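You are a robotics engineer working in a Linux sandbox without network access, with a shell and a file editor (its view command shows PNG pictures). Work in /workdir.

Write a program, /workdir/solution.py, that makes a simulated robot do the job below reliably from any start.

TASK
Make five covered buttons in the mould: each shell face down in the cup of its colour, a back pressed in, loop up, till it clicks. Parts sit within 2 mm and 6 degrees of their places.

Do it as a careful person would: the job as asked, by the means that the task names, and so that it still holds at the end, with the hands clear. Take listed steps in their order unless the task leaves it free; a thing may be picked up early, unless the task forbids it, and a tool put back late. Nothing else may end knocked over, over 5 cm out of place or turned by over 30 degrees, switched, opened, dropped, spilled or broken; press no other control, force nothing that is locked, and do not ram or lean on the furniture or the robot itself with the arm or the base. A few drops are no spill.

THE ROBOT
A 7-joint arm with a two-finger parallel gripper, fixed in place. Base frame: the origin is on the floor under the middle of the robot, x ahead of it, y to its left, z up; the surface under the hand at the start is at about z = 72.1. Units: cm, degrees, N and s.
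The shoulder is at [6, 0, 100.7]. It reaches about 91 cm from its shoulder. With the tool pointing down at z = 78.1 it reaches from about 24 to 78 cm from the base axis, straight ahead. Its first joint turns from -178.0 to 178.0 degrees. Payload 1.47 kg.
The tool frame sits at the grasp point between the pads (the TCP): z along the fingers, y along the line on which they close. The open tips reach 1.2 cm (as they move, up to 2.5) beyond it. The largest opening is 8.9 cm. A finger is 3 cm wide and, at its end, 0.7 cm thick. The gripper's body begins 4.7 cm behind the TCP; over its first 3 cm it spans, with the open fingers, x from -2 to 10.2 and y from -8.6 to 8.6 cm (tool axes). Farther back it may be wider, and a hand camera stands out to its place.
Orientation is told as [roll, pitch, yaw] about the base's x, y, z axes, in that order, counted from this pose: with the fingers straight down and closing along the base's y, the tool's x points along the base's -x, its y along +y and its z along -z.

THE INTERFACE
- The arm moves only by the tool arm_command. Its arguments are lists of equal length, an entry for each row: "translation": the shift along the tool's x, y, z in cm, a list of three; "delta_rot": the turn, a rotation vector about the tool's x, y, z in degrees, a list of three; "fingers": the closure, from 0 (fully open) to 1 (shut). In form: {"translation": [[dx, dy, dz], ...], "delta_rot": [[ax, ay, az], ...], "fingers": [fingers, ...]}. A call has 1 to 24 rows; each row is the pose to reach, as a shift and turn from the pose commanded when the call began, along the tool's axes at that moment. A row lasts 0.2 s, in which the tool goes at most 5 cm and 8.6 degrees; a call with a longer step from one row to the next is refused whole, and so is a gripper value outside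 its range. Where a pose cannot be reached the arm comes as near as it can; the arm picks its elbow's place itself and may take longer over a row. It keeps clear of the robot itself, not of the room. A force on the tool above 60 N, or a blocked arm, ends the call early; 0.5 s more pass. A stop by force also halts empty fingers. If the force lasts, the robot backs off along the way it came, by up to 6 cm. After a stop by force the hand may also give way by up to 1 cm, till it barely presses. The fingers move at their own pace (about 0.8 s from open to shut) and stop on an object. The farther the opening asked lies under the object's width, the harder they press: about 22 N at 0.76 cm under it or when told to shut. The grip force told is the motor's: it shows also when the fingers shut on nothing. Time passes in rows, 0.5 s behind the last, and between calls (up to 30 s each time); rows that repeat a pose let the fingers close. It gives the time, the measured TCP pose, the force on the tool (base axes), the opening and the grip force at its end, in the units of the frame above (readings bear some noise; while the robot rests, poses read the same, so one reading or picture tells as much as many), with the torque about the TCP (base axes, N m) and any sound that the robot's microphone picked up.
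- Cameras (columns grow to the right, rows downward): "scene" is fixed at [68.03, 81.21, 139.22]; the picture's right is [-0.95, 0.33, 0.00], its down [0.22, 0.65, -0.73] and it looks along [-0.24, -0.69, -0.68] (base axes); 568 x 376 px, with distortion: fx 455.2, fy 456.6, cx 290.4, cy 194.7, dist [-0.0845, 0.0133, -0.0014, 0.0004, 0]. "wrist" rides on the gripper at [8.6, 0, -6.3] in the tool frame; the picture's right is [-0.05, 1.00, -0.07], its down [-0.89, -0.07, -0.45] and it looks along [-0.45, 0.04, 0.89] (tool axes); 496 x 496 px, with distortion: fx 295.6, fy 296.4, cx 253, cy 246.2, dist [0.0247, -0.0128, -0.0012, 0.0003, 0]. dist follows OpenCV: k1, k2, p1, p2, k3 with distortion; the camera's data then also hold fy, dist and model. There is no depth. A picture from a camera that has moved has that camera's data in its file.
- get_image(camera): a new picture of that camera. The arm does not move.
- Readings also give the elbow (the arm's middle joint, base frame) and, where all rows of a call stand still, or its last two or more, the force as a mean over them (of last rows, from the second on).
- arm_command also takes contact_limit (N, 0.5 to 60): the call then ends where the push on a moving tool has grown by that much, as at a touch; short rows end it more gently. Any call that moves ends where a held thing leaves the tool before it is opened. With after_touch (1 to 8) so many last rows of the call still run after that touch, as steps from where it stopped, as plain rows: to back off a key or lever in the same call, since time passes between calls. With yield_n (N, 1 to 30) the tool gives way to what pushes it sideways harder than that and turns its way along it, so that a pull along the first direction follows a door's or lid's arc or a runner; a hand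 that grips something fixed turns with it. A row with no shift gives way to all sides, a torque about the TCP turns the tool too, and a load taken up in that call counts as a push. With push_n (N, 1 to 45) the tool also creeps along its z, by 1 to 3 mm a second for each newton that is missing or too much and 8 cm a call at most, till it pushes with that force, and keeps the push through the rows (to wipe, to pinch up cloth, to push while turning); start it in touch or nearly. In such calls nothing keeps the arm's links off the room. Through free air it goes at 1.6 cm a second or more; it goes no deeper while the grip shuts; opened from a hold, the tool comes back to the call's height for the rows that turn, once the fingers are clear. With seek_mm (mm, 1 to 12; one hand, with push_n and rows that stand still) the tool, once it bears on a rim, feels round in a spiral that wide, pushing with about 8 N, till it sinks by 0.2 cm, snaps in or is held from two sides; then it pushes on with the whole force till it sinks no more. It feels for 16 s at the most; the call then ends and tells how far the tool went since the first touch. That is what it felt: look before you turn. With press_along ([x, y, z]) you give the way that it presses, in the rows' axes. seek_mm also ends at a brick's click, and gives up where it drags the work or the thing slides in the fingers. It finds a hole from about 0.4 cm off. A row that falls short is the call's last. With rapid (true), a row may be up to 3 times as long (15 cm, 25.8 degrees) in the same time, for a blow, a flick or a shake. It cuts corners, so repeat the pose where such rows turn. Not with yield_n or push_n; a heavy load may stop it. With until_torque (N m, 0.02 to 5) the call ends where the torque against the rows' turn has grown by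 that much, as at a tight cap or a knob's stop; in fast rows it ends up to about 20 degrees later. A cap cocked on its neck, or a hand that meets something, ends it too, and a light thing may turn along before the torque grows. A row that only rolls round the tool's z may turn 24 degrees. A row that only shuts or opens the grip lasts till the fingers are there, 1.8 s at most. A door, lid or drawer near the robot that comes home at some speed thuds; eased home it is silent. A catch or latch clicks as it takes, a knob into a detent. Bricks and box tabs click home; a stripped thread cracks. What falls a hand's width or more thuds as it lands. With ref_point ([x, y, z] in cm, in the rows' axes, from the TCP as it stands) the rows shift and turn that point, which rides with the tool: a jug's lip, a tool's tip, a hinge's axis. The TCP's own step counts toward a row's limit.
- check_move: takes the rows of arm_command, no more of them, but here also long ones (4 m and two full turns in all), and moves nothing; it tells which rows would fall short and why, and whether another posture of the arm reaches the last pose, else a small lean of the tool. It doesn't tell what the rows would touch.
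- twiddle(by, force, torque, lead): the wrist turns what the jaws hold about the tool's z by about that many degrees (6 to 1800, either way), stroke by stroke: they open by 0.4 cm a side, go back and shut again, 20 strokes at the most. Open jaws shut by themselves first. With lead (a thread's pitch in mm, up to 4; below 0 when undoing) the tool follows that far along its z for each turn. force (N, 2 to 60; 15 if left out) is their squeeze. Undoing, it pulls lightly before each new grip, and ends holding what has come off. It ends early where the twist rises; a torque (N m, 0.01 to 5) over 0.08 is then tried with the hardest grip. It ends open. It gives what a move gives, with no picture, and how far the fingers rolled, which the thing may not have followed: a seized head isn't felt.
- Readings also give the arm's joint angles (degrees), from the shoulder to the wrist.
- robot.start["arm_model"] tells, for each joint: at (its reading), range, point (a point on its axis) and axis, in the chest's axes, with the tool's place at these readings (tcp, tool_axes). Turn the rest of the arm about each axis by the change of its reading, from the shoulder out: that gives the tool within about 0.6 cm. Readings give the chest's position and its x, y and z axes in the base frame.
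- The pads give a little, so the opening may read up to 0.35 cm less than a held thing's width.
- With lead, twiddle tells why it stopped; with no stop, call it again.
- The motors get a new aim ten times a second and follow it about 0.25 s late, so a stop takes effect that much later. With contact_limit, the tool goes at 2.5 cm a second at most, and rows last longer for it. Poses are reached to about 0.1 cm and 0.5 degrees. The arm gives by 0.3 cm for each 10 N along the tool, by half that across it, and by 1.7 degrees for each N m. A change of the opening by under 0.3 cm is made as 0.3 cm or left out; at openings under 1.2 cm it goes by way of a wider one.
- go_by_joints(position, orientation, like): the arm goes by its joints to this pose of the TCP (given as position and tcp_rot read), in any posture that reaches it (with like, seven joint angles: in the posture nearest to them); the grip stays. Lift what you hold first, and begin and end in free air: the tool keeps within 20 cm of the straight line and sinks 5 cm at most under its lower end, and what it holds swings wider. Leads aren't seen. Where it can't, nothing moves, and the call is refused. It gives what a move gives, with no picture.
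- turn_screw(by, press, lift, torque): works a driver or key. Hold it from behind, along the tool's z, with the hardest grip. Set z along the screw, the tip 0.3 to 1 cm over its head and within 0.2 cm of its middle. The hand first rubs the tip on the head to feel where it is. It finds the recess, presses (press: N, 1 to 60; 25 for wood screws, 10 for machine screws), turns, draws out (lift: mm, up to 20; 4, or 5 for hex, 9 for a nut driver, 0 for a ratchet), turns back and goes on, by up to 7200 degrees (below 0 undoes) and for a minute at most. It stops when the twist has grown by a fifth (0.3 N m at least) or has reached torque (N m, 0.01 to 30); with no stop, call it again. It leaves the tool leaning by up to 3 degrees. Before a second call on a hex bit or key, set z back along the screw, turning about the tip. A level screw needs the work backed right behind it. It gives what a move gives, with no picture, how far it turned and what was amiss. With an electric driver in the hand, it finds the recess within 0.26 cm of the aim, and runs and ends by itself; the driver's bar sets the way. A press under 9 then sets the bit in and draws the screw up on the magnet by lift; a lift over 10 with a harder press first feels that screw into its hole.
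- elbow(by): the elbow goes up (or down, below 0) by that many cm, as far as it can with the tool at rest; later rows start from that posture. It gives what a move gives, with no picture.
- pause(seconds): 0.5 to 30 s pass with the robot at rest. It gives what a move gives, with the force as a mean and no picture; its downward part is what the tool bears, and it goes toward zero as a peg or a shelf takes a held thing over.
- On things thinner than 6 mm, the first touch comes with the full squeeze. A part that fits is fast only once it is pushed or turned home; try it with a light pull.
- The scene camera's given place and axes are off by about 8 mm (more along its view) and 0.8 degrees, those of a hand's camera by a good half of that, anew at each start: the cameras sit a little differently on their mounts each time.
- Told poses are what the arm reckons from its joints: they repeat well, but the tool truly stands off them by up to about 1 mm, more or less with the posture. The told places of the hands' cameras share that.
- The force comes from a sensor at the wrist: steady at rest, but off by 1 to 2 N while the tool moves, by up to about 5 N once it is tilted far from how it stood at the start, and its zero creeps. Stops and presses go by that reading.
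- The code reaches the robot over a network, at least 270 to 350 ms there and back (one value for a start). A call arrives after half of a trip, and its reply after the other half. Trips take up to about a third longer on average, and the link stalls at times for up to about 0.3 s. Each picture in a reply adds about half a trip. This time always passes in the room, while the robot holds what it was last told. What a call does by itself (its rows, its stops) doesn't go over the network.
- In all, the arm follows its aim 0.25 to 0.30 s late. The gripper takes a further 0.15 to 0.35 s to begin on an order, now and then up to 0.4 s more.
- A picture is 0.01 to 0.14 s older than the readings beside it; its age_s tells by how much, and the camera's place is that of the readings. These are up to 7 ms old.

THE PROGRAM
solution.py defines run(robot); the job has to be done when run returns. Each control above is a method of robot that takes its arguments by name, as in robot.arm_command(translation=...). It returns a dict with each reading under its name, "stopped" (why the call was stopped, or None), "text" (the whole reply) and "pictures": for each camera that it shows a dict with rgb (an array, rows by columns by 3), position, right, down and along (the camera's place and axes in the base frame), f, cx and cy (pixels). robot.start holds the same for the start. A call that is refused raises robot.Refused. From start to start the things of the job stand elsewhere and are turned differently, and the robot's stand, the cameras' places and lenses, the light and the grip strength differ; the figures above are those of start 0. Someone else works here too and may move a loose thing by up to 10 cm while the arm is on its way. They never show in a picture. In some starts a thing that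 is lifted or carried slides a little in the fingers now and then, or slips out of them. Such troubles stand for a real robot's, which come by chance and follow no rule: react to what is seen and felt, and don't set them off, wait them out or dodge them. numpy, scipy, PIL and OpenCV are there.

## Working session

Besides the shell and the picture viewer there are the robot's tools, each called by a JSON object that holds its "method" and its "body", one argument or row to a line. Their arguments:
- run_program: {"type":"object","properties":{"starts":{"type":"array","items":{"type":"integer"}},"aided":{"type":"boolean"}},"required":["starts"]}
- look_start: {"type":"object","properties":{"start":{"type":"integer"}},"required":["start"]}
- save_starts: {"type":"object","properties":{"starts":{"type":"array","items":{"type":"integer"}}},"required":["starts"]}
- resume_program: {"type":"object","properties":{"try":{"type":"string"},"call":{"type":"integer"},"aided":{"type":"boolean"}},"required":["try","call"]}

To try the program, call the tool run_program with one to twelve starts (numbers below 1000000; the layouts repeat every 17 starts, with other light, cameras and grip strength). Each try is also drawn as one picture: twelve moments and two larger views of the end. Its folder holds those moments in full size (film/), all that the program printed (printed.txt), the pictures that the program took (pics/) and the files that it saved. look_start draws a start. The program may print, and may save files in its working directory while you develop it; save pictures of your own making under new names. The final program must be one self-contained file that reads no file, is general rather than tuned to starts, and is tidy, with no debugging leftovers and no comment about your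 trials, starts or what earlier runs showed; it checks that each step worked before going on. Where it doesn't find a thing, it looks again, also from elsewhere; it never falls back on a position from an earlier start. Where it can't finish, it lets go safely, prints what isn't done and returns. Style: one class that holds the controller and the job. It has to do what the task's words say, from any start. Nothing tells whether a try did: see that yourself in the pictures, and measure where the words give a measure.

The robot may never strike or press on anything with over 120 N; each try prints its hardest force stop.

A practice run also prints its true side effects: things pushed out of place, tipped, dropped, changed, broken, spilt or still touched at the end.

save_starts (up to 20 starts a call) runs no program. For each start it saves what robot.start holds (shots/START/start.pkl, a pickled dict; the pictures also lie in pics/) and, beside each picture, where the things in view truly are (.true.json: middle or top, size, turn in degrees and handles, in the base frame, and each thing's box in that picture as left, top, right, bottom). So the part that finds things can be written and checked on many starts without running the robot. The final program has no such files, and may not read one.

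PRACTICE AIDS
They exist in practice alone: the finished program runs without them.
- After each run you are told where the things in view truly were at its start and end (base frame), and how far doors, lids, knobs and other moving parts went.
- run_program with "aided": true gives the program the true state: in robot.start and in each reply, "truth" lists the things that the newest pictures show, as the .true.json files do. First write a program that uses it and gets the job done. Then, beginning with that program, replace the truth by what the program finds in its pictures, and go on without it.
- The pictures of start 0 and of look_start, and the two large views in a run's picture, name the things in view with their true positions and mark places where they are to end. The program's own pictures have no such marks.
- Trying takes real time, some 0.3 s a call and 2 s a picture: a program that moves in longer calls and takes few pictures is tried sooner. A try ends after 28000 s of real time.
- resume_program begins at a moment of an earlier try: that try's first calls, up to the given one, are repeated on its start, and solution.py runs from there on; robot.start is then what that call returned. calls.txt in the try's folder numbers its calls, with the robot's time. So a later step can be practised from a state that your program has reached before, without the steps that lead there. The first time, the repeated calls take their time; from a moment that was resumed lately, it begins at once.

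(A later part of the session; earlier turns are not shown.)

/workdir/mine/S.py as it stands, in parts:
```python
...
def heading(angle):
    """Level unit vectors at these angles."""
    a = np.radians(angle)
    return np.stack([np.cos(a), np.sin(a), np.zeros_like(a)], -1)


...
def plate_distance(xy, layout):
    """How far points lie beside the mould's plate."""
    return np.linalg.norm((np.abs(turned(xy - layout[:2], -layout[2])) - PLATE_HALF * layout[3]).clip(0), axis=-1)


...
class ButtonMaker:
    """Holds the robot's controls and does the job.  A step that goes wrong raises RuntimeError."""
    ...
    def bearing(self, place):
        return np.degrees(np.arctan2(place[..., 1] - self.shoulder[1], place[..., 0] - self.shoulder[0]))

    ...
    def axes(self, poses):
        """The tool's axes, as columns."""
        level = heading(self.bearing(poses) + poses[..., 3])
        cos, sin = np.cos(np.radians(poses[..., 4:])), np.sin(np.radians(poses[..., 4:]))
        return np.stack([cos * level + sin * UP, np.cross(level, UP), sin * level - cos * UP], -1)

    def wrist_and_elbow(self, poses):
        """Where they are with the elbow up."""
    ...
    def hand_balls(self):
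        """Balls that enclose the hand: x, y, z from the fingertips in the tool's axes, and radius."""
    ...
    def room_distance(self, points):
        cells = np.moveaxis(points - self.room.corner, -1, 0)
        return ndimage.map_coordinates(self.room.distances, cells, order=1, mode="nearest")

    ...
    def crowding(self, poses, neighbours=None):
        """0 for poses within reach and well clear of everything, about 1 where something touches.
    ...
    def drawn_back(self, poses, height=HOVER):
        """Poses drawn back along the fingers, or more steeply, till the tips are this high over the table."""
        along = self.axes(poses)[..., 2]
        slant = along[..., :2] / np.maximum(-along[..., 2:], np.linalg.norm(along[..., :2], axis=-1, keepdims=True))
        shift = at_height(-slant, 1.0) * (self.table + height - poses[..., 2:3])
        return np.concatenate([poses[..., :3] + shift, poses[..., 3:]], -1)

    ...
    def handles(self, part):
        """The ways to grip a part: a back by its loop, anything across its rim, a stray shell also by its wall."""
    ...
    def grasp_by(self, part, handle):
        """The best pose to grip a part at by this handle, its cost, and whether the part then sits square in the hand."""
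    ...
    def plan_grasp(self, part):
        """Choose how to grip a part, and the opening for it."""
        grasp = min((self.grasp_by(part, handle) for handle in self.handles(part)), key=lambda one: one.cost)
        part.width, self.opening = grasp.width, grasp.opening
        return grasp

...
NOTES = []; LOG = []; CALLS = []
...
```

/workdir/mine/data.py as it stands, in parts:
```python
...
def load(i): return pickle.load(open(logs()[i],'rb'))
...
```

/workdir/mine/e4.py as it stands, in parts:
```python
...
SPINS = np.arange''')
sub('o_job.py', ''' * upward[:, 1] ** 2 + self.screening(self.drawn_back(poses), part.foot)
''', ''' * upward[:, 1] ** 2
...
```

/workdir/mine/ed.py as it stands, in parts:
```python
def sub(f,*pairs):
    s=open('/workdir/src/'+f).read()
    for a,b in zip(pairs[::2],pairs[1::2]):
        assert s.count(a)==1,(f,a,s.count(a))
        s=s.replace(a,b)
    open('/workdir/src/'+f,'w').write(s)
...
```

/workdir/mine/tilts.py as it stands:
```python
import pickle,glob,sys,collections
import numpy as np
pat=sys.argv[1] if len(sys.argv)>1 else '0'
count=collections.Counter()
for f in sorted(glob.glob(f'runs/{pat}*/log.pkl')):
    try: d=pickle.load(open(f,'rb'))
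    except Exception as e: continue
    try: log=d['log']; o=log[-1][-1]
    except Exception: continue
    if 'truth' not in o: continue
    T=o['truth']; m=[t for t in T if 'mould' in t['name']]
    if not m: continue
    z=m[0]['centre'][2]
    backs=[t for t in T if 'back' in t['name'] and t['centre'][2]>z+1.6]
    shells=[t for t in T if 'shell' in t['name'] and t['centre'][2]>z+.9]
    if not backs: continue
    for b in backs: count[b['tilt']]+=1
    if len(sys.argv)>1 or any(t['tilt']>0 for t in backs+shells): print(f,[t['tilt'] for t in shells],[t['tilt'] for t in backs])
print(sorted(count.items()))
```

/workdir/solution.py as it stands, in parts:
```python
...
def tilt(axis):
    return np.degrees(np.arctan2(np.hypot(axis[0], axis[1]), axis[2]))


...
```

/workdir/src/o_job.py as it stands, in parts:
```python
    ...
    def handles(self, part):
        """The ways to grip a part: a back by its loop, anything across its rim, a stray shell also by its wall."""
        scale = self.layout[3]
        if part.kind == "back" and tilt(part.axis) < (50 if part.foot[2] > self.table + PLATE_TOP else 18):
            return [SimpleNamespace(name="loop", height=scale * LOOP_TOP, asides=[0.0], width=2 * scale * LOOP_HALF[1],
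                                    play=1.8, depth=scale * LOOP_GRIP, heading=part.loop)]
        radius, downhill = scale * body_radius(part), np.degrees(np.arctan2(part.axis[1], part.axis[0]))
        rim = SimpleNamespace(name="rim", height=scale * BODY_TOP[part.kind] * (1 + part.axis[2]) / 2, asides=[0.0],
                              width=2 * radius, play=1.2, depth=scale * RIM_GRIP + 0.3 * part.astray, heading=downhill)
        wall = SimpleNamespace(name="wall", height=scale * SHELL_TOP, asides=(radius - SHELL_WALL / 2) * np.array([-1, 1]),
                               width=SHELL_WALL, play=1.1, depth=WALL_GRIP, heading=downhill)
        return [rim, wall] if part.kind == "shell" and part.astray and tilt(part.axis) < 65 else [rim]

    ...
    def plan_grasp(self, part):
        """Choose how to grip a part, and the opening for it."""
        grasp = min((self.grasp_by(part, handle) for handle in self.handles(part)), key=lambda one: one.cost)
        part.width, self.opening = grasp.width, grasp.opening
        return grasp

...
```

```bash
cd /workdir && cp mine/final_v3.py solution.py; for d in runs/040_*; do echo "$d $(grep -E ' table ' $d/notes.txt | cut -d' ' -f5-7,11 | tr '\n' '|')"; done; python3 mine/tilts.py 040
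```

```text
runs/040_start142 72.79 [40.06 21.11 stopped|72.78 [50.06 11.11 stopped|
runs/040_start146 71.34 [32.21 35.93 stopped|71.34 [22.21 43.93 stopped|
runs/040_start148 72.29 [41.32 28.16 stopped|72.27 [51.32 26.16 stopped|
runs/040_start149 71.19 [50.73 11.59 stopped|71.17 [56.73 5.59 stopped|
runs/040_start150 72.46 [39.52 24.11 stopped|72.47 [49.52 12.11 stopped|
runs/040_start151 71.81 [52.09 16.75 stopped|71.79 [60.09 12.75 stopped|
runs/040_start152 72.82 [27.42 45.77 stopped|72.80 [25.42 57.77 stopped|
runs/040_start153 72.10 [49.67 34.47 stopped|72.10 [41.67 22.47 stopped|
runs/040_start154 72.02 [62.83 32.83 stopped|72.02 [62.83 18.83 stopped|
runs/040_start155 72.36 [56.06 39.33 stopped|72.39 [52.06 31.33 stopped|
runs/040_start156 72.04 [50.42 33.16 stopped|72.04 [32.42 45.16 stopped|
runs/040_start157 71.07 [49.64 19.82 stopped|71.08 [59.64 7.82 stopped|
runs/040_start142/log.pkl [0, 0, 0, 0, 0] [0, 0, 0, 0, 0]
runs/040_start146/log.pkl [0, 0, 0, 0, 0] [0, 0, 0, 0, 0]
runs/040_start148/log.pkl [0, 0, 0, 0, 0] [0, 0, 0, 0, 0]
runs/040_start149/log.pkl [0, 0, 0, 0, 0] [0, 0, 0, 0, 0]
runs/040_start150/log.pkl [0, 0, 0, 0, 0] [0, 0, 0, 0, 0]
runs/040_start151/log.pkl [0, 0, 0, 0, 0] [0, 0, 0, 0, 0]
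runs/040_start152/log.pkl [0, 0, 0, 0, 0] [0, 0, 0, 0, 0]
runs/040_start153/log.pkl [0, 0, 0, 0, 0] [0, 0, 0, 0, 0]
runs/040_start154/log.pkl [0, 0, 0, 0, 0] [0, 0, 0, 0, 0]
runs/040_start155/log.pkl [0, 0, 0, 0, 0] [0, 0, 0, 0, 0]
runs/040_start156/log.pkl [0, 0, 0, 0, 0] [0, 0, 0, 0, 0]
runs/040_start157/log.pkl [0, 0, 0, 0, 0] [0, 0, 0, 0, 0]
[(0, 60)]
```

```bash
cd /workdir && python3 - <<'EOF'
import pickle,glob,numpy as np,re
d=pickle.load(open('runs/040_start156/log.pkl','rb')); last=None
for c,r,o in d['log']:
    for t in o.get('truth',[]):
        if 'roller' in t['name']:
            if last is None or last[1]!=(t['centre'],t['yaw'],t['tilt']): print(c,t['centre'],t['yaw'],t['tilt'],'prev seen',last and last[0])
            last=(c,(t['centre'],t['yaw'],t['tilt']))
for s in (148,153,154,155):
    d=pickle.load(open(f'runs/040_start{s}/log.pkl','rb'))
    for l in open(f'runs/040_start{s}/notes.txt'):
        if 'fingers missed' in l:
            c=int(l.split()[0][1:]); pos=d['calls'][c-1][2]['position']
            before=[x for x in d['log'] if x[0]<c][-1]; t=min(before[2]['truth'],key=lambda t:np.hypot(*np.subtract(t['centre'],pos)[:2]))
            after=[(x[0],u['centre'],u['tilt']) for x in d['log'] if x[0]>c for u in x[2]['truth'] if u['name']==t['name']][:2]
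            print(s,c,pos,t['name'],t['centre'],t['tilt'],after)
EOF
```

```text
4 [45.0, 59.8, 82.4] 157.0 90 prev seen None
111 [45.3, 59.7, 82.4] 158.0 90 prev seen 99
148 216 [57.53, 44.7, 75.38] small button back [57.7, 44.7, 73.1] 0 [(219, [32.3, 33.6, 73.1], 0), (219, [62.7, 49.6, 73.1], 0)]
153 50 [59.59, 2.48, 75.07] red button shell [59.7, 2.5, 72.7] 0 [(53, [67.1, -2.1, 72.7], 0), (55, [67.1, -2.1, 72.7], 0)]
154 118 [38.6, 58.97, 75.02] pink button shell [39.6, 59.7, 72.6] 0 [(123, [40.4, 60.6, 72.6], 0), (137, [38.8, 46.9, 72.6], 0)]
155 64 [33.19, 39.51, 75.46] green button shell [33.3, 39.5, 72.9] 0 [(67, [38.1, 34.9, 72.9], 0), (69, [38.1, 34.9, 72.9], 0)]
```

```bash
cd /workdir && awk '{c=substr($1,2)+0} c>=93 && c<=125' runs/040_start156/notes.txt | cut -c1-220; echo; awk '{c=substr($1,2)+0} c>=108 && c<=130' runs/040_start154/notes.txt | cut -c1-220; python3 - <<'EOF'
import pickle,numpy as np
d=pickle.load(open('runs/040_start156/log.pkl','rb'))
for i in range(97,112):
    n,k,o=d['calls'][i]
    print(i+1,n,len(k.get('translation',[])),o.get('position'),o.get('tcp_rot'),o.get('wrist_force'),o.get('elbow'),o.get('joint angles'),o.get('stopped'))
EOF
```

```text
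c94 p25 t212 shell rest 0.05
c97 p26 t215 track [-0.01 0.03 -0.00] 0.94
c97 p26 t215 in cup shell [[shell large blue [0.02 -0.08 -0.00] 1.00]]
c97 p26 t215 STEP 3 False
c97 p26 t215 best [47.61 67.47 73.42 -53.79 55.00] 4.13
c97 p26 t215 plan rim [47.61 67.47 73.42 -53.79 55.00] shift 0.70 0.00 lift 0.03 hold 0.44 False 1.05 [0.82 0.00 -0.57]
c99 p27 t222 seen [46.82 67.40 72.04] [[shell small yellow [46.79 67.38] 1.00 0.09]]
c99 p27 t222 best [47.57 67.45 73.42 -53.81 55.00] 4.12
c99 p27 t222 plan rim [47.57 67.45 73.42 -53.81 55.00] shift 0.70 0.00 lift 0.03 hold 0.44 False 1.05 [0.82 0.00 -0.57]
c102 p27 t229 grip 2.73 2.75 [-1.65 0.00 0.14] 23.70
c103 p27 t231 best [48.42 33.20 72.04 -60.00 55.00] 0.17
c107 p27 t244 set down [48.42 33.20 72.04 -60.00 55.00] 0.03 0.12
c109 p27 t248 best [48.42 33.20 72.61 -58.04 0.00] 0.05
c109 p27 t248 plan rim [48.42 33.20 72.61 -58.04 0.00] shift 0.00 0.00 lift 0.00 hold 0.46 True 0.05 [0.00 0.00 -1.00]
c111 p28 t252 seen [48.42 33.20 72.04] [[shell small yellow [48.38 33.16] 1.00 0.09] [back large None [61.04 43.04] 0.99 0.11] [back large None [58.09 27.31] 0.81 0.07]]
c111 p28 t252 best [48.38 33.16 72.61 -58.04 0.00] 0.05
c111 p28 t252 plan rim [48.38 33.16 72.61 -58.04 0.00] shift 0.00 0.00 lift 0.00 hold 0.46 True 0.05 [0.00 0.00 -1.00]
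c114 p28 t259 grip 2.73 2.75 [0.00 -0.04 0.58] 27.80
c115 p28 t261 best [43.43 42.57 74.33 -58.22 0.00] 0.00
c117 p29 t263 track [0.04 -0.04 -0.00] 0.93
c119 p29 t270 shell rest 0.05
c122 p30 t274 track [-0.04 0.00 0.00] 0.93
c122 p30 t274 in cup shell [[shell small yellow [0.00 0.05 0.00] 1.00]]
c122 p30 t274 STEP 4 False
c122 p30 t274 best [34.24 33.25 72.61 -54.65 0.00] 0.05
c122 p30 t274 plan rim [34.24 33.25 72.61 -54.65 0.00] shift 0.00 0.00 lift 0.00 hold 0.46 True 0.05 [0.00 0.00 -1.00]
c124 p31 t277 seen [34.24 33.25 72.04] [[back small None [41.34 30.83] 1.00 0.07] [shell small pink [34.27 33.22] 1.00 0.09]]
c124 p31 t277 best [34.27 33.22 72.61 -54.60 0.00] 0.05
c124 p31 t277 plan rim [34.27 33.22 72.61 -54.60 0.00] shift 0.00 0.00 lift 0.00 hold 0.46 True 0.05 [0.00 0.00 -1.00]

c110 p29 t247 track [0.00 0.02 0.00] 0.94
c110 p29 t247 in cup shell [[shell small yellow [-0.01 -0.04 0.00] 1.00]]
c110 p29 t247 STEP 4 False
c110 p29 t247 best [39.50 59.62 72.71 149.41 -20.00] 1.92
c110 p29 t247 plan rim [39.50 59.62 72.71 149.41 -20.00] shift 0.35 0.00 lift 0.18 hold 0.31 False 0.72 [-0.34 0.00 -0.94]
c113 p30 t259 seen [39.63 59.70 72.02] [[shell small pink [39.69 59.70] 0.93 0.11]]
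c113 p30 t259 best [39.27 59.46 72.71 149.46 -20.00] 2.01
c113 p30 t259 plan rim [39.27 59.46 72.71 149.46 -20.00] shift 0.70 0.00 lift 0.30 hold 0.20 False 1.06 [-0.34 0.00 -0.94]
c117 p30 t268 grip 1.99 2.93 [-0.17 0.11 0.89] 0.00
c118 p30 t270 TROUBLE the fingers missed the part None
c119 p30 t271 STEP 4 False
c119 p30 t271 best [40.18 60.05 73.14 -25.54 40.00] 2.19
c119 p30 t271 plan rim [40.18 60.05 73.14 -25.54 40.00] shift 0.35 0.00 lift 0.17 hold 0.35 False 0.86 [0.64 0.00 -0.77]
c120 p30 t274 elbow 2.58 [52.40 37.70 13.50 97.00 -34.60 33.40 -121.80]
c123 p31 t282 seen [39.69 59.70 72.02] [[shell small pink [40.37 60.55] 1.00 0.08]]
c123 p31 t282 best [40.37 61.41 73.19 -150.40 -40.00] 2.03
c123 p31 t282 plan rim [40.37 61.41 73.19 -150.40 -40.00] shift -0.70 0.00 lift 0.00 hold 0.49 False 0.80 [-0.64 0.00 -0.77]
c127 p31 t296 grip 2.92 2.93 [1.38 -0.01 0.35] 22.50
c128 p31 t297 best [38.84 46.86 72.02 70.00 -40.00] 0.11
98 arm_command 18 [40.48, 66.78, 80.04] [0.1, 55.0, -172.2] [1.0, -0.9, -2.5] [10.6, 27.61, 110.8] [83.8, 60.5, -17.8, 69.0, -55.4, 44.2, 108.8] None
99 get_image 0 None None None None None None
100 arm_command 3 [43.28, 67.06, 76.99] [0.0, 54.9, -174.3] [0.9, -1.0, -2.6] [12.4, 28.41, 106.89] [80.4, 68.2, -17.5, 59.9, -53.3, 45.2, 107.5] None
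101 arm_command 8 [45.59, 67.27, 74.88] [-0.1, 54.9, -175.4] [0.8, -0.7, -2.3] [13.99, 28.5, 103.5] [77.3, 74.8, -17.0, 51.0, -51.5, 46.3, 105.3] None
102 arm_command 2 [45.58, 67.28, 74.91] [-0.1, 54.9, -175.4] [0.9, -0.8, -2.3] [14.03, 28.5, 103.61] [77.4, 74.8, -17.1, 51.1, -51.5, 46.2, 105.3] None
103 arm_command 5 [40.46, 66.78, 79.84] [-0.1, 55.1, -172.8] [1.0, -1.2, -2.4] [10.5, 27.7, 110.6] [84.1, 60.9, -18.2, 68.7, -55.0, 44.3, 109.2] None
104 arm_command 22 [42.74, 35.45, 80.11] [0.2, 54.9, 162.6] [0.5, -2.0, -2.0] [7.8, 18.4, 124.09] [93.6, 29.5, -34.6, 125.9, -67.1, 41.7, 138.6] None
105 arm_command 3 [47.36, 33.72, 77.35] [0.2, 55.2, 157.4] [0.8, -1.4, -1.6] [10.0, 21.1, 121.3] [87.1, 37.6, -34.5, 120.1, -64.6, 38.7, 138.7] None
106 arm_command 4 [47.27, 33.74, 75.87] [-0.4, 54.7, 157.0] [0.9, -1.3, -1.5] [10.2, 21.8, 120.5] [86.6, 39.7, -34.0, 119.5, -64.9, 37.2, 140.5] None
107 arm_command 22 [47.25, 33.65, 74.93] [0.0, 55.2, 157.4] [0.6, -1.4, -0.9] [10.3, 22.4, 119.81] [86.6, 41.4, -33.8, 119.0, -65.3, 37.0, 141.7] stopped in row 16: the force on the tool changed by as much as was asked; the commanded pose now lies on the row's line, as far along as the tool got
108 arm_command 2 [47.26, 33.65, 74.93] [0.0, 55.2, 157.4] [0.9, -1.4, -1.7] [10.3, 22.4, 119.81] [86.6, 41.4, -33.8, 119.0, -65.3, 37.0, 141.7] None
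109 arm_command 6 [40.66, 36.21, 81.96] [0.4, 55.4, 164.7] [0.7, -1.5, -2.1] [7.2, 16.61, 125.4] [95.8, 25.0, -33.4, 127.9, -67.9, 45.1, 137.9] None
110 arm_command 7 [48.5, 33.14, 81.04] [-0.4, -0.3, 159.7] [0.0, -0.5, 0.6] [18.5, 11.6, 125.1] [45.3, 24.9, -8.1, 111.7, 5.6, 43.6, 54.3] None
111 get_image 0 None None None None None None
112 arm_command 2 [48.31, 33.18, 77.28] [0.3, 0.0, 160.3] [-0.2, -0.4, 0.3] [19.71, 12.91, 123.79] [45.3, 29.2, -7.6, 112.2, 5.5, 39.3, 54.1] None
```

```bash
cd /workdir && sed -n 574,648p mine/final_v3.py; cat > mine/t28.py <<'EOF'
import sys,pickle,glob,numpy as np,cv2; sys.path.insert(0,'mine')
import S
np.set_printoptions(suppress=True,precision=1,linewidth=200)
d=pickle.load(open('runs/040_start156/log.pkl','rb')); J=S.ButtonMaker.__new__(S.ButtonMaker); vars(J).update(d['state'])
T={}
for c,r,o in d['log'][:16]:
    for t in o['truth']: T[(t['name'],*t['centre'])]=t
for t in T.values():
    if 'button' not in t['name']: print(t)
J.held=None; J.opening=3.95
for pose in (np.array([47.57,67.45,73.42,-53.81,55.0]),):
  for p in (pose,J.drawn_back(pose,4),J.drawn_back(pose)):
    b=J.hand_balls(); h=p[:3]+b[:,:3]@J.axes(p).T; w,e=J.wrist_and_elbow(p); arm=w+(e-w)*np.linspace(0,.6,4)[:,None]
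    C=np.concatenate([h,arm]); R=np.concatenate([b[:,3],[7.5,6.5,6,6]])
    print('crowd',J.crowding(p)); print('map ',J.room_distance(C)-R); print('true',np.hypot(*(C[:,:2]-[45,59.8]).T)-2.5-R); print('z',C[:,2]-J.table)
D=J.room.distances; c=J.room.corner
top=np.where((D<=0).any(2),D.shape[2]-np.argmax((D<=0)[:,:,::-1],2),0)+c[2]-J.table
x0,y0=int(15-c[0]),int(40-c[1]); im=cv2.applyColorMap((top[x0:x0+50,y0:y0+50].clip(0,25)*10).astype(np.uint8),cv2.COLORMAP_JET); im=cv2.resize(im,(496,496),interpolation=0); k=496/50
for p,col in((pose,(255,255,255)),):
    b=J.hand_balls(); h=p[:3]+b[:,:3]@J.axes(p).T
    for q,r in zip(h,b[:,3]): cv2.circle(im,(int((q[1]-c[1]-y0+.5)*k),int((q[0]-c[0]-x0+.5)*k)),int(r*k),col,1)
cv2.circle(im,(int((59.8-c[1]-y0+.5)*k),int((45-c[0]-x0+.5)*k)),int(2.5*k),(0,0,0),2)
cv2.imwrite('mine/s.png',np.hstack([im,d['log'][26][2]['pictures']['wrist']['rgb'][:,:,::-1],cv2.resize(d['start']['pictures']['scene']['rgb'][:,:,::-1],(750,496))]))
EOF
python3 mine/t28.py
```

```text
# ---------------------------------------------------------------- the room

def wood_tint(views, middle):
    """The table's tint round a point on it."""
    around = middle + np.array([12.0, 14.0])[:, None, None] * spokes(40)
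    samples = [tint(colours_at(view, project(view, around)))[mask_at(view.open, project(view, around))]
               for view in views]
    return np.median(np.concatenate(samples), axis=0)


def bare_table(view, wood):
    """Which pixels show wood of this tint, be it in shade or in sheen."""
    tints = tint(cv2.GaussianBlur(view.rgb, (0, 0), 1.5))
    depth = tints @ wood / (wood @ wood)
    miss = np.linalg.norm(tints - depth.clip(0.6, 1.5)[..., None] * wood, axis=-1)
    pink = paint_misses(tints, 0.5)[..., list(PAINT).index("pink")]
    bare = (miss < np.minimum(0.05 + 0.07 * np.linalg.norm(wood), pink)) & (view.rgb.max(-1) > 45) & (view.open > 0)
    nearby = cv2.blur(depth * bare, (101, 101)) / np.maximum(cv2.blur(1.0 * bare, (101, 101)), 1e-3)
    bare &= cv2.blur(depth, (5, 5)) > 0.8 * nearby
    return cv2.dilate(cv2.erode(bare.astype(np.uint8), np.ones((7, 7), np.uint8)), np.ones((5, 5), np.uint8))


def off_the_wood(views, wood, points):
    """Those of these points that most pictures show against something other than the table."""
    seen = sum(mask_at(view.open, project(view, points)).astype(int) for view in views)
    bare = sum(mask_at(bare_table(view, wood), project(view, points)).astype(int) for view in views)
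    return points[(seen > 1) & (bare < seen / 2)]


def plate_distance(xy, layout):
    """How far points lie beside the mould's plate."""
    return np.linalg.norm((np.abs(turned(xy - layout[:2], -layout[2])) - PLATE_HALF * layout[3]).clip(0), axis=-1)


def table_edge(views, middle, away, things):
    """The table's edge on the robot's side, as an inward normal and an offset: all views agree on it."""
    normals = heading(away + np.arange(-60.0, 61))
    offsets = (things @ normals.T).min(0)[:, None] - np.arange(1.0, 30.0, 0.5)
    along = np.cross(normals, UP)[:, None, None] * np.arange(-30.0, 31, 2)[:, None]
    lines = middle + (offsets - (normals @ middle)[:, None])[..., None, None] * normals[:, None, None] + along
    least = np.full(lines.shape[:-1], np.inf)
    for view in views:
        sides = [project(view, lines + step * normals[:, None, None]).reshape(offsets.size, -1, 2) for step in (-0.5, 0.5)]
        change = np.linalg.norm(colours_at(view, sides[0]) - colours_at(view, sides[1]), axis=-1)
        seen = mask_at(view.open, sides[0]) & mask_at(view.open, sides[1])
        least = np.minimum(least, np.where(seen, change, np.inf).reshape(least.shape))
    best = np.unravel_index(np.where(np.isinf(least), 0, least.clip(0, 30)).sum(-1).argmax(), offsets.shape)
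    return normals[best[0]], offsets[best]


def map_room(views, table, layout, parts, edge, wood):
    """Distances to the other things on the table, in cells of 1 cm: these fill what hides the wood."""
    middle = at_height(layout[:2], table)
    cells = middle + grid(np.arange(-50.0, 51), np.arange(-50.0, 51), np.arange(0.5, 40))
    hidden = (cells[..., 2] < table + TALLEST) & (cells @ edge[0] > edge[1] + 2)
    hidden[plate_distance(cells[:, :, 0, :2], layout) < 1.5] = False
    for part in parts:
        hidden[np.linalg.norm(cells[:, :, 0] - part.foot, axis=-1) < 2.6, :4] = False
    votes = np.zeros(hidden.shape, int)
    for view in views:
        points = cells[hidden]
        pixels = project(view, points)
        behind = view.place + (points - view.place) * (view.place[2] - table) / (view.place[2] - points[:, 2:])
        votes[hidden] += (mask_at(view.open, pixels) & (behind @ edge[0] > edge[1] + 2)
                          & (np.linalg.norm(behind - middle, axis=1) < 50) & (plate_distance(behind[:, :2], layout) > 2))
        hidden[hidden] = ~mask_at(bare_table(view, wood), pixels)
    lumps = ndimage.label(hidden & (votes > 1), np.ones((3, 3, 3)))[0]
    solid = (lumps > 0) & (np.bincount(lumps[:, :, :10].ravel(), minlength=lumps.max() + 1) > 25)[lumps]
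    for level in range(1, solid.shape[2]):
        solid[:, :, level] |= solid[:, :, level - 1] & hidden[:, :, level]
    solid[:, :, :-3] |= solid[:, :, 3:]
    return SimpleNamespace(corner=cells[0, 0, 0], distances=ndimage.distance_transform_edt(~solid) - 0.5)


# ---------------------------------------------------------------- the robot
{'name': 'lint roller', 'centre': [45.0, 59.8, 82.4], 'size': [20.7, 4.9, 4.9], 'yaw': 157.0, 'tilt': 90, 'foot_top_z': [72.1, 92.8], 'handles': [[45.0, 59.8, 87.8]]}
{'name': 'clear tape roll', 'centre': [100.3, 22.9, 74.3], 'size': [9.5, 9.5, 4.5], 'yaw': 151.0, 'tilt': 0, 'foot_top_z': [72.1, 76.6]}
{'name': 'small green basket', 'centre': [81.9, 41.5, 75.1], 'size': [19.3, 15.2, 6.1], 'yaw': 173.0, 'tilt': 0, 'foot_top_z': [72.1, 78.2]}
{'name': 'torn brown envelope', 'centre': [55.7, 90.9, 72.3], 'corners': [[43.2, 85.9, 72.2], [57.3, 76.7, 72.1], [70.3, 97.5, 72.1], [54.8, 107.0, 72.1]], 'top_z': 72.9}
{'name': 'care card', 'centre': [55.6, 93.0, 72.4], 'corners': [[47.6, 88.7, 72.3], [56.9, 84.1, 72.2], [63.5, 97.3, 72.3], [54.2, 102.0, 72.2]], 'top_z': 72.6, 'own_corners': [[63.5, 97.3, 72.3], [54.2, 102.0, 72.2], [47.6, 88.7, 72.3], [56.9, 84.1, 72.2]], 'lies_open': 1.0}
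{'name': 'care card', 'centre': [55.8, 93.6, 72.3], 'corners': [[47.7, 89.5, 72.2], [56.9, 84.6, 72.1], [63.8, 97.7, 72.3], [54.7, 102.6, 72.2]], 'top_z': 72.5, 'own_corners': [[63.8, 97.7, 72.3], [54.7, 102.6, 72.2], [47.7, 89.5, 72.2], [56.9, 84.6, 72.1]], 'lies_open': 1.0}
{'name': 'bare quilted pillow', 'centre': [12.2, 98.4, 77.0], 'corners': [[-16.5, 99.7, 76.1], [23.9, 72.1, 76.2], [41.0, 97.1, 76.9], [0.5, 124.7, 76.9]], 'top_z': 84.3}
crowd 2.7910132743034346
map  [ 1.8  1.7  1.9  1.7  2.1  1.8 -0.1 -1.   0.6  0.2  3.3  6.4  6.3  6.4  6.3  6.5  6.4  5.5  6.6  7.3  3.   5.3  3.5  6.   5.5  0.7  5.9 12.6 18.9 24.7]
true [ 2.4  2.1  2.6  2.2  2.8  2.3  0.4 -0.1  1.7  1.6  4.2  6.8  6.7  6.9  6.7  7.1  6.8  5.9  7.5  8.6  4.4  6.5  2.9  7.4  7.7 12.   9.4 13.7 18.6 23.7]
z [ 1.1  1.9  1.8  2.5  2.4  3.2  4.   5.7  7.4  7.7 10.   1.1  1.9  1.8  2.5  2.4  3.2  4.   5.7  7.4  7.7 10.  14.6  5.2 12.9 17.  16.5 19.5 22.6 25.6]
crowd 0.9702178576759813
map  [ 1.5  1.4  1.6  1.4  1.6  1.5  0.   0.8  3.2  2.6  5.9  6.1  6.   6.2  6.1  6.2  6.1  5.4  7.   8.5  4.8  6.8  3.6  6.6  3.8  0.9  6.4 13.6 20.8 27.2]
true [ 1.9  2.1  1.9  2.   2.   1.9  1.2  1.8  3.9  3.5  6.3  6.6  6.7  6.6  6.6  6.6  6.6  6.3  8.3  9.7  5.9  8.3  3.1  9.4  9.8 14.3 11.9 16.  20.6 25.4]
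z [ 3.7  4.5  4.4  5.1  5.   5.8  6.6  8.3 10.  10.3 12.6  3.7  4.5  4.4  5.1  5.   5.8  6.6  8.3 10.  10.3 12.6 17.2  7.8 15.5 19.6 19.  22.3 25.7 29. ]
crowd 0.2760521444265033
map  [ 1.6  1.8  1.5  1.6  1.4  1.6  1.7  3.2  5.8  5.2  7.3  6.1  6.2  6.1  6.1  6.1  6.1  6.   8.5  8.4  7.1  5.   4.6  6.1  3.1  2.5  7.4 15.2 22.6 29.5]
true [ 2.6  3.2  2.4  2.9  2.3  2.7  2.8  3.9  6.1  5.5  8.5  7.   7.3  6.9  7.2  6.8  7.1  7.2  9.5 11.2  7.6 10.2  4.  11.5 11.9 16.5 14.4 18.3 22.6 27.1]
z [ 6.2  7.   6.9  7.6  7.5  8.3  9.1 10.8 12.5 12.8 15.1  6.2  7.   6.9  7.6  7.5  8.3  9.1 10.8 12.5 12.8 15.1 19.7 10.3 18.  22.1 21.3 24.8 28.3 31.8]
```

View /workdir/mine/s.png

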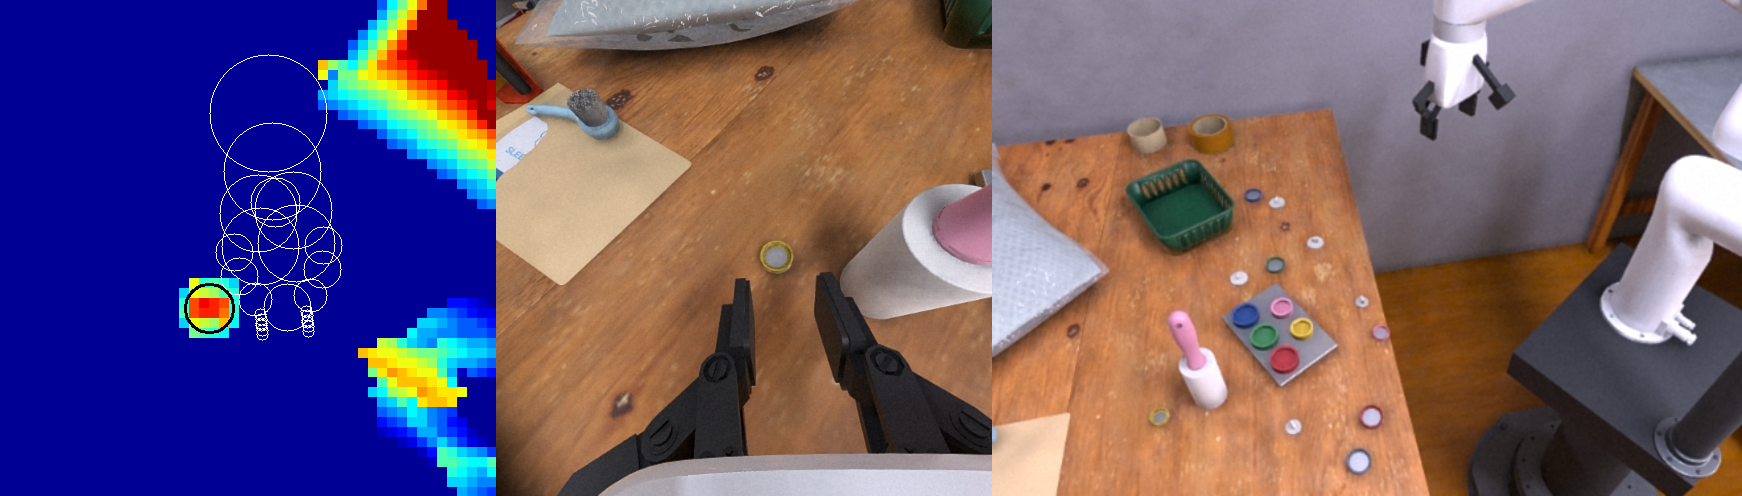

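```bash
cd /workdir && cat > mine/t29.py <<'EOF'
import sys,pickle,glob,numpy as np,cv2; sys.path.insert(0,'mine')
import S
from types import SimpleNamespace as N
np.set_printoptions(suppress=True,precision=1,linewidth=200)
d=pickle.load(open('runs/040_start156/log.pkl','rb')); J=S.ButtonMaker.__new__(S.ButtonMaker); vars(J).update(d['state'])
J.held=None; J.opening=3.3
print('limit',J.upper_arm+J.forearm)
for lean in (35,45,55,65):
    out=[]
    for spin in (-45,-50,-55,-60,-65,-70):
        p=np.array([47.57,67.45,73.42,spin,lean]); b=J.hand_balls(); h=p[:3]+b[:,:3]@J.axes(p).T; w,e=J.wrist_and_elbow(p)
        out.append('s%d roller %.1f wrist %.1f span %.1f'%(spin,(np.hypot(*(h[:,:2]-[45,59.8]).T)-2.45-b[:,3])[:22].min(),(J.room_distance(h)-b[:,3])[-1],np.linalg.norm(w-J.shoulder)))
    print(lean,' | '.join(out))
for f in sorted(glob.glob('runs/039*/log.pkl')+glob.glob('runs/040*/log.pkl')):
    d=pickle.load(open(f,'rb')); J=S.ButtonMaker.__new__(S.ButtonMaker); vars(J).update(d['state'])
    J.held=None; J.seated=set(); J.clicked=set(); J.failed_grasps=[]; P={}; roller=None
    for c,r,o in d['log'][:12]:
        for t in o.get('truth',[]):
            if 'shell' in t['name'] or 'back' in t['name']: P[tuple(t['centre'][:2])]=t
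            if 'roller' in t['name']: roller=t
    J.parts=[N(foot=np.array([*xy,J.table]),trust=1.0,kind='shell' if 'shell' in t['name'] else 'back',name=t['name'],axis=S.UP,astray=False,loop=t['yaw'],size='small' if t['name'].split()[0] in('small','yellow','pink') else 'large') for xy,t in P.items()]
    for p in J.parts:
        if 'grey' in p.name: continue
        g=J.plan_grasp(p)
        if J.crowding(g.pose)>0.6:
            s='%s %s %s roller %.1f/%d rim cost %.2f crowd %.2f %s'%(f[5:17],p.name,p.foot[:2],np.hypot(*(p.foot[:2]-roller['centre'][:2])),roller['tilt'],g.cost,J.crowding(g.pose),g.pose[3:])
            if p.kind=='shell':
                p.astray=True; w=J.handles(p)[1]; p.astray=False; g=J.grasp_by(p,w); s+=' | wall cost %.2f crowd %.2f %s'%(g.cost,J.crowding(g.pose),S.NOTES[-1].split('wall')[1][19:75])
            print(s)
EOF
python3 mine/t29.py
```

```text
limit 64.885855724843
35 s-45 roller -1.4 wrist 6.5 span 62.4 | s-50 roller -1.0 wrist 7.1 span 63.3 | s-55 roller -0.6 wrist 7.3 span 64.4 | s-60 roller -0.1 wrist 7.4 span 65.5 | s-65 roller 0.4 wrist 7.3 span 66.7 | s-70 roller 0.9 wrist 7.4 span 68.0
45 s-45 roller -1.3 wrist 5.9 span 60.9 | s-50 roller -0.7 wrist 4.7 span 62.1 | s-55 roller -0.2 wrist 3.7 span 63.4 | s-60 roller 0.4 wrist 3.0 span 64.8 | s-65 roller 1.0 wrist 2.7 span 66.3 | s-70 roller 1.6 wrist 2.8 span 67.8
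55 s-45 roller -0.9 wrist 3.7 span 60.1 | s-50 roller -0.3 wrist 2.0 span 61.4 | s-55 roller 0.3 wrist 0.3 span 62.9 | s-60 roller 1.0 wrist -0.9 span 64.5 | s-65 roller 1.6 wrist -1.6 span 66.2 | s-70 roller 1.9 wrist -1.4 span 68.0
65 s-45 roller -0.5 wrist 3.2 span 59.8 | s-50 roller 0.1 wrist 1.1 span 61.3 | s-55 roller 0.8 wrist -1.0 span 63.0 | s-60 roller 1.3 wrist -3.0 span 64.7 | s-65 roller 1.7 wrist -4.4 span 66.6 | s-70 roller 2.1 wrist -4.2 span 68.6
039_start137 blue button shell [45.4 59.3] roller 13.7/90 rim cost 1.26 crowd 0.68 [-151.4  -30. ] | wall cost 1.48 crowd 0.47  -136.40 -35.00] shift -1.05 1.77 lift 0.14 hold 0.27 Fa
039_start137 pink button shell [39.6 59.7] roller 18.8/90 rim cost 1.44 crowd 0.86 [-150.6  -30. ] | wall cost 1.52 crowd 0.51  -115.63 -35.00] shift -1.05 1.32 lift 0.14 hold 0.27 Fa
039_start139 yellow button shell [46.8 67.5] roller 7.9/90 rim cost 3.69 crowd 1.77 [-53.9  70. ] | wall cost 2.18 crowd 0.95  -48.86 45.00] shift 1.05 -1.22 lift 0.18 hold 0.23 Fals
039_start143 pink button shell [27.9 77.9] roller 17.6/0 rim cost 1.21 crowd 0.66 [ 5.7 25. ] | wall cost 1.71 crowd 0.73  10.70 30.00] shift 1.05 -1.40 lift 0.17 hold 0.25 False
039_start146 blue button shell [28.8 29.3] roller 28.0/0 rim cost 4.31 crowd 3.19 [57.9 50. ] | wall cost 3.81 crowd 1.67  -67.10 65.00] shift 0.70 1.73 lift 0.48 hold 0.20 False
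040_start148 yellow button shell [22.5 67.8] roller 28.1/0 rim cost 3.65 crowd 2.99 [-131.3  -35. ] | wall cost 4.15 crowd 3.06  -96.33 -35.00] shift -1.05 1.19 lift 0.19 hold 0.24 Fal
040_start154 pink button shell [39.6 59.7] roller 18.8/90 rim cost 1.90 crowd 1.18 [149.4 -20. ] | wall cost 1.85 crowd 0.84  -150.61 -35.00] shift -1.05 1.32 lift 0.14 hold 0.27 Fa
040_start156 yellow button shell [46.8 67.5] roller 7.9/90 rim cost 3.48 crowd 2.43 [-53.8  55. ] | wall cost 2.14 crowd 0.91  -48.84 45.00] shift 1.05 -1.22 lift 0.18 hold 0.23 Fals
```

```bash
cd /workdir && cat > mine/t30.py <<'EOF'
import sys,pickle,glob,numpy as np,cv2; sys.path.insert(0,'mine')
import S
from types import SimpleNamespace as N
from multiprocessing import Pool
np.set_printoptions(suppress=True,precision=1,linewidth=200)
def one(f):
    d=pickle.load(open(f,'rb')); J=S.ButtonMaker.__new__(S.ButtonMaker); vars(J).update(d['state'])
    J.held=None; J.seated=set(); J.clicked=set(); J.failed_grasps=[]; J.parts=[]; roller=None
    for c,r,o in d['log'][:12]:
        for t in o.get('truth',[]):
            if 'roller' in t['name']: roller=t
    if roller['tilt']<45: return []
    R=np.array(roller['centre'][:2]); out=[]
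    def gap(pose):
        g=9
        for z in (0,2,4,6.5):
            p=J.drawn_back(pose,max(z,pose[2]-J.table)); b=J.hand_balls(); h=p[:3]+b[:,:3]@J.axes(p).T; H=h[:,2]-J.table; r=np.hypot(*(h[:,:2]-R).T)
            g=min(g,(np.minimum(np.hypot((r-2.5).clip(0),(H-10.5).clip(0)),np.hypot((r-1.3).clip(0),(H-21).clip(0)))-b[:,3]).min())
        return g
    for dist in (8.3,11):
      for a in range(0,360,30):
        xy=R+dist*S.heading(a+J.bearing(R))[:2]
        if np.hypot(*xy)>84 or S.plate_distance(xy,J.layout)<4 or J.room_distance(np.array([[*xy,J.table+1]]))[0]<4: continue
        p=N(foot=np.array([*xy,J.table]),trust=1.0,kind='shell',axis=S.UP,astray=False,loop=0,size='large')
        g=J.plan_grasp(p); r1=(g.cost,gap(g.pose))
        p.astray=True; w=J.handles(p)[1]; p.astray=False; g=J.grasp_by(p,w); r2=(g.cost,gap(g.pose))
        p.kind='back'; p.loop=a*7.0; g=J.plan_grasp(p); r3=(g.cost,gap(g.pose))
        out.append((int(f[14:17]),dist,a,np.hypot(*xy),*r1,*r2,*r3))
    return out
with Pool(4) as P: A=np.array(sum(P.map(one,sorted(glob.glob('runs/040*/log.pkl'))+['runs/039_start147/log.pkl']),[]))
print(len(A)); print(A[(A[:,5]<.6)|(A[:,9]<.6)])
EOF
time python3 mine/t30.py
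```

```text
80
[[150.    8.3   0.   80.1   4.7  -0.9   2.    1.1   2.6  -0.1]
 [150.   11.    0.   82.8   2.8  -0.2   1.7   1.6   1.5   0.6]
 [154.    8.3  30.   83.2   4.2  -0.3   2.5   1.    3.4   0.3]
 [156.    8.3   0.   83.1   6.9  -2.    3.3   0.4   5.1  -1. ]
 [147.    8.3   0.   83.7   6.6  -1.8   4.2   1.1   4.9  -0.9]]
real	1m38.104s
user	2m28.630s
sys	0m23.415s
```

```bash
cd /workdir && cp -r src mine/src_v6_before_wall && python3 - <<'EOF'
import sys; sys.path.insert(0,'mine')
from ed import *
sub('o_job.py','''a back by its loop, anything across its rim, a stray shell also by its wall."""''','''a back by its loop, anything across its rim, a shell also by its wall."""''',
'''if part.kind == "shell" and part.astray and tilt(part.axis) < 65 else''','''if part.kind == "shell" and tilt(part.axis) < 65 else''',
'''        """Choose how to grip a part, and the opening for it."""
        grasp = min((self.grasp_by(part, handle) for handle in self.handles(part)), key=lambda one: one.cost)
''','''        """Choose how to grip a part, and the opening for it; a stray or cramped one may need another handle."""
        usual, *others = self.handles(part)
        grasp = self.grasp_by(part, usual)
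        if part.astray or self.crowding(grasp.pose) > 1.3:
            grasp = min([grasp, *(self.grasp_by(part, handle) for handle in others)], key=lambda one: one.cost)
''')
EOF
sh mk.sh dev; grep -n "astray" solution.py | head -20
```

```text
439:    return SimpleNamespace(kind=kind, size=size, colour=colour, foot=foot, axis=UP, astray=False,
1087:                              width=2 * radius, play=1.2, depth=scale * RIM_GRIP + 0.3 * part.astray, heading=downhill)
1135:        if handle.name == "rim" and not part.astray and self.crowding(poses[best]) > 1:
1145:        if part.astray or self.crowding(grasp.pose) > 1.3:
1220:        self.move(self.drawn_back(pose, HOVER + 2 * part.astray), stride=1.5)
1247:        self.travel(self.drawn_back(pose, HOVER + 2 * part.astray))
1273:    # ---- a part that went astray
1338:        vars(part).update(vars(found), astray=True)
1359:                part.foot, part.axis, part.astray = at_height(part.foot[:2], self.table), UP, False
```

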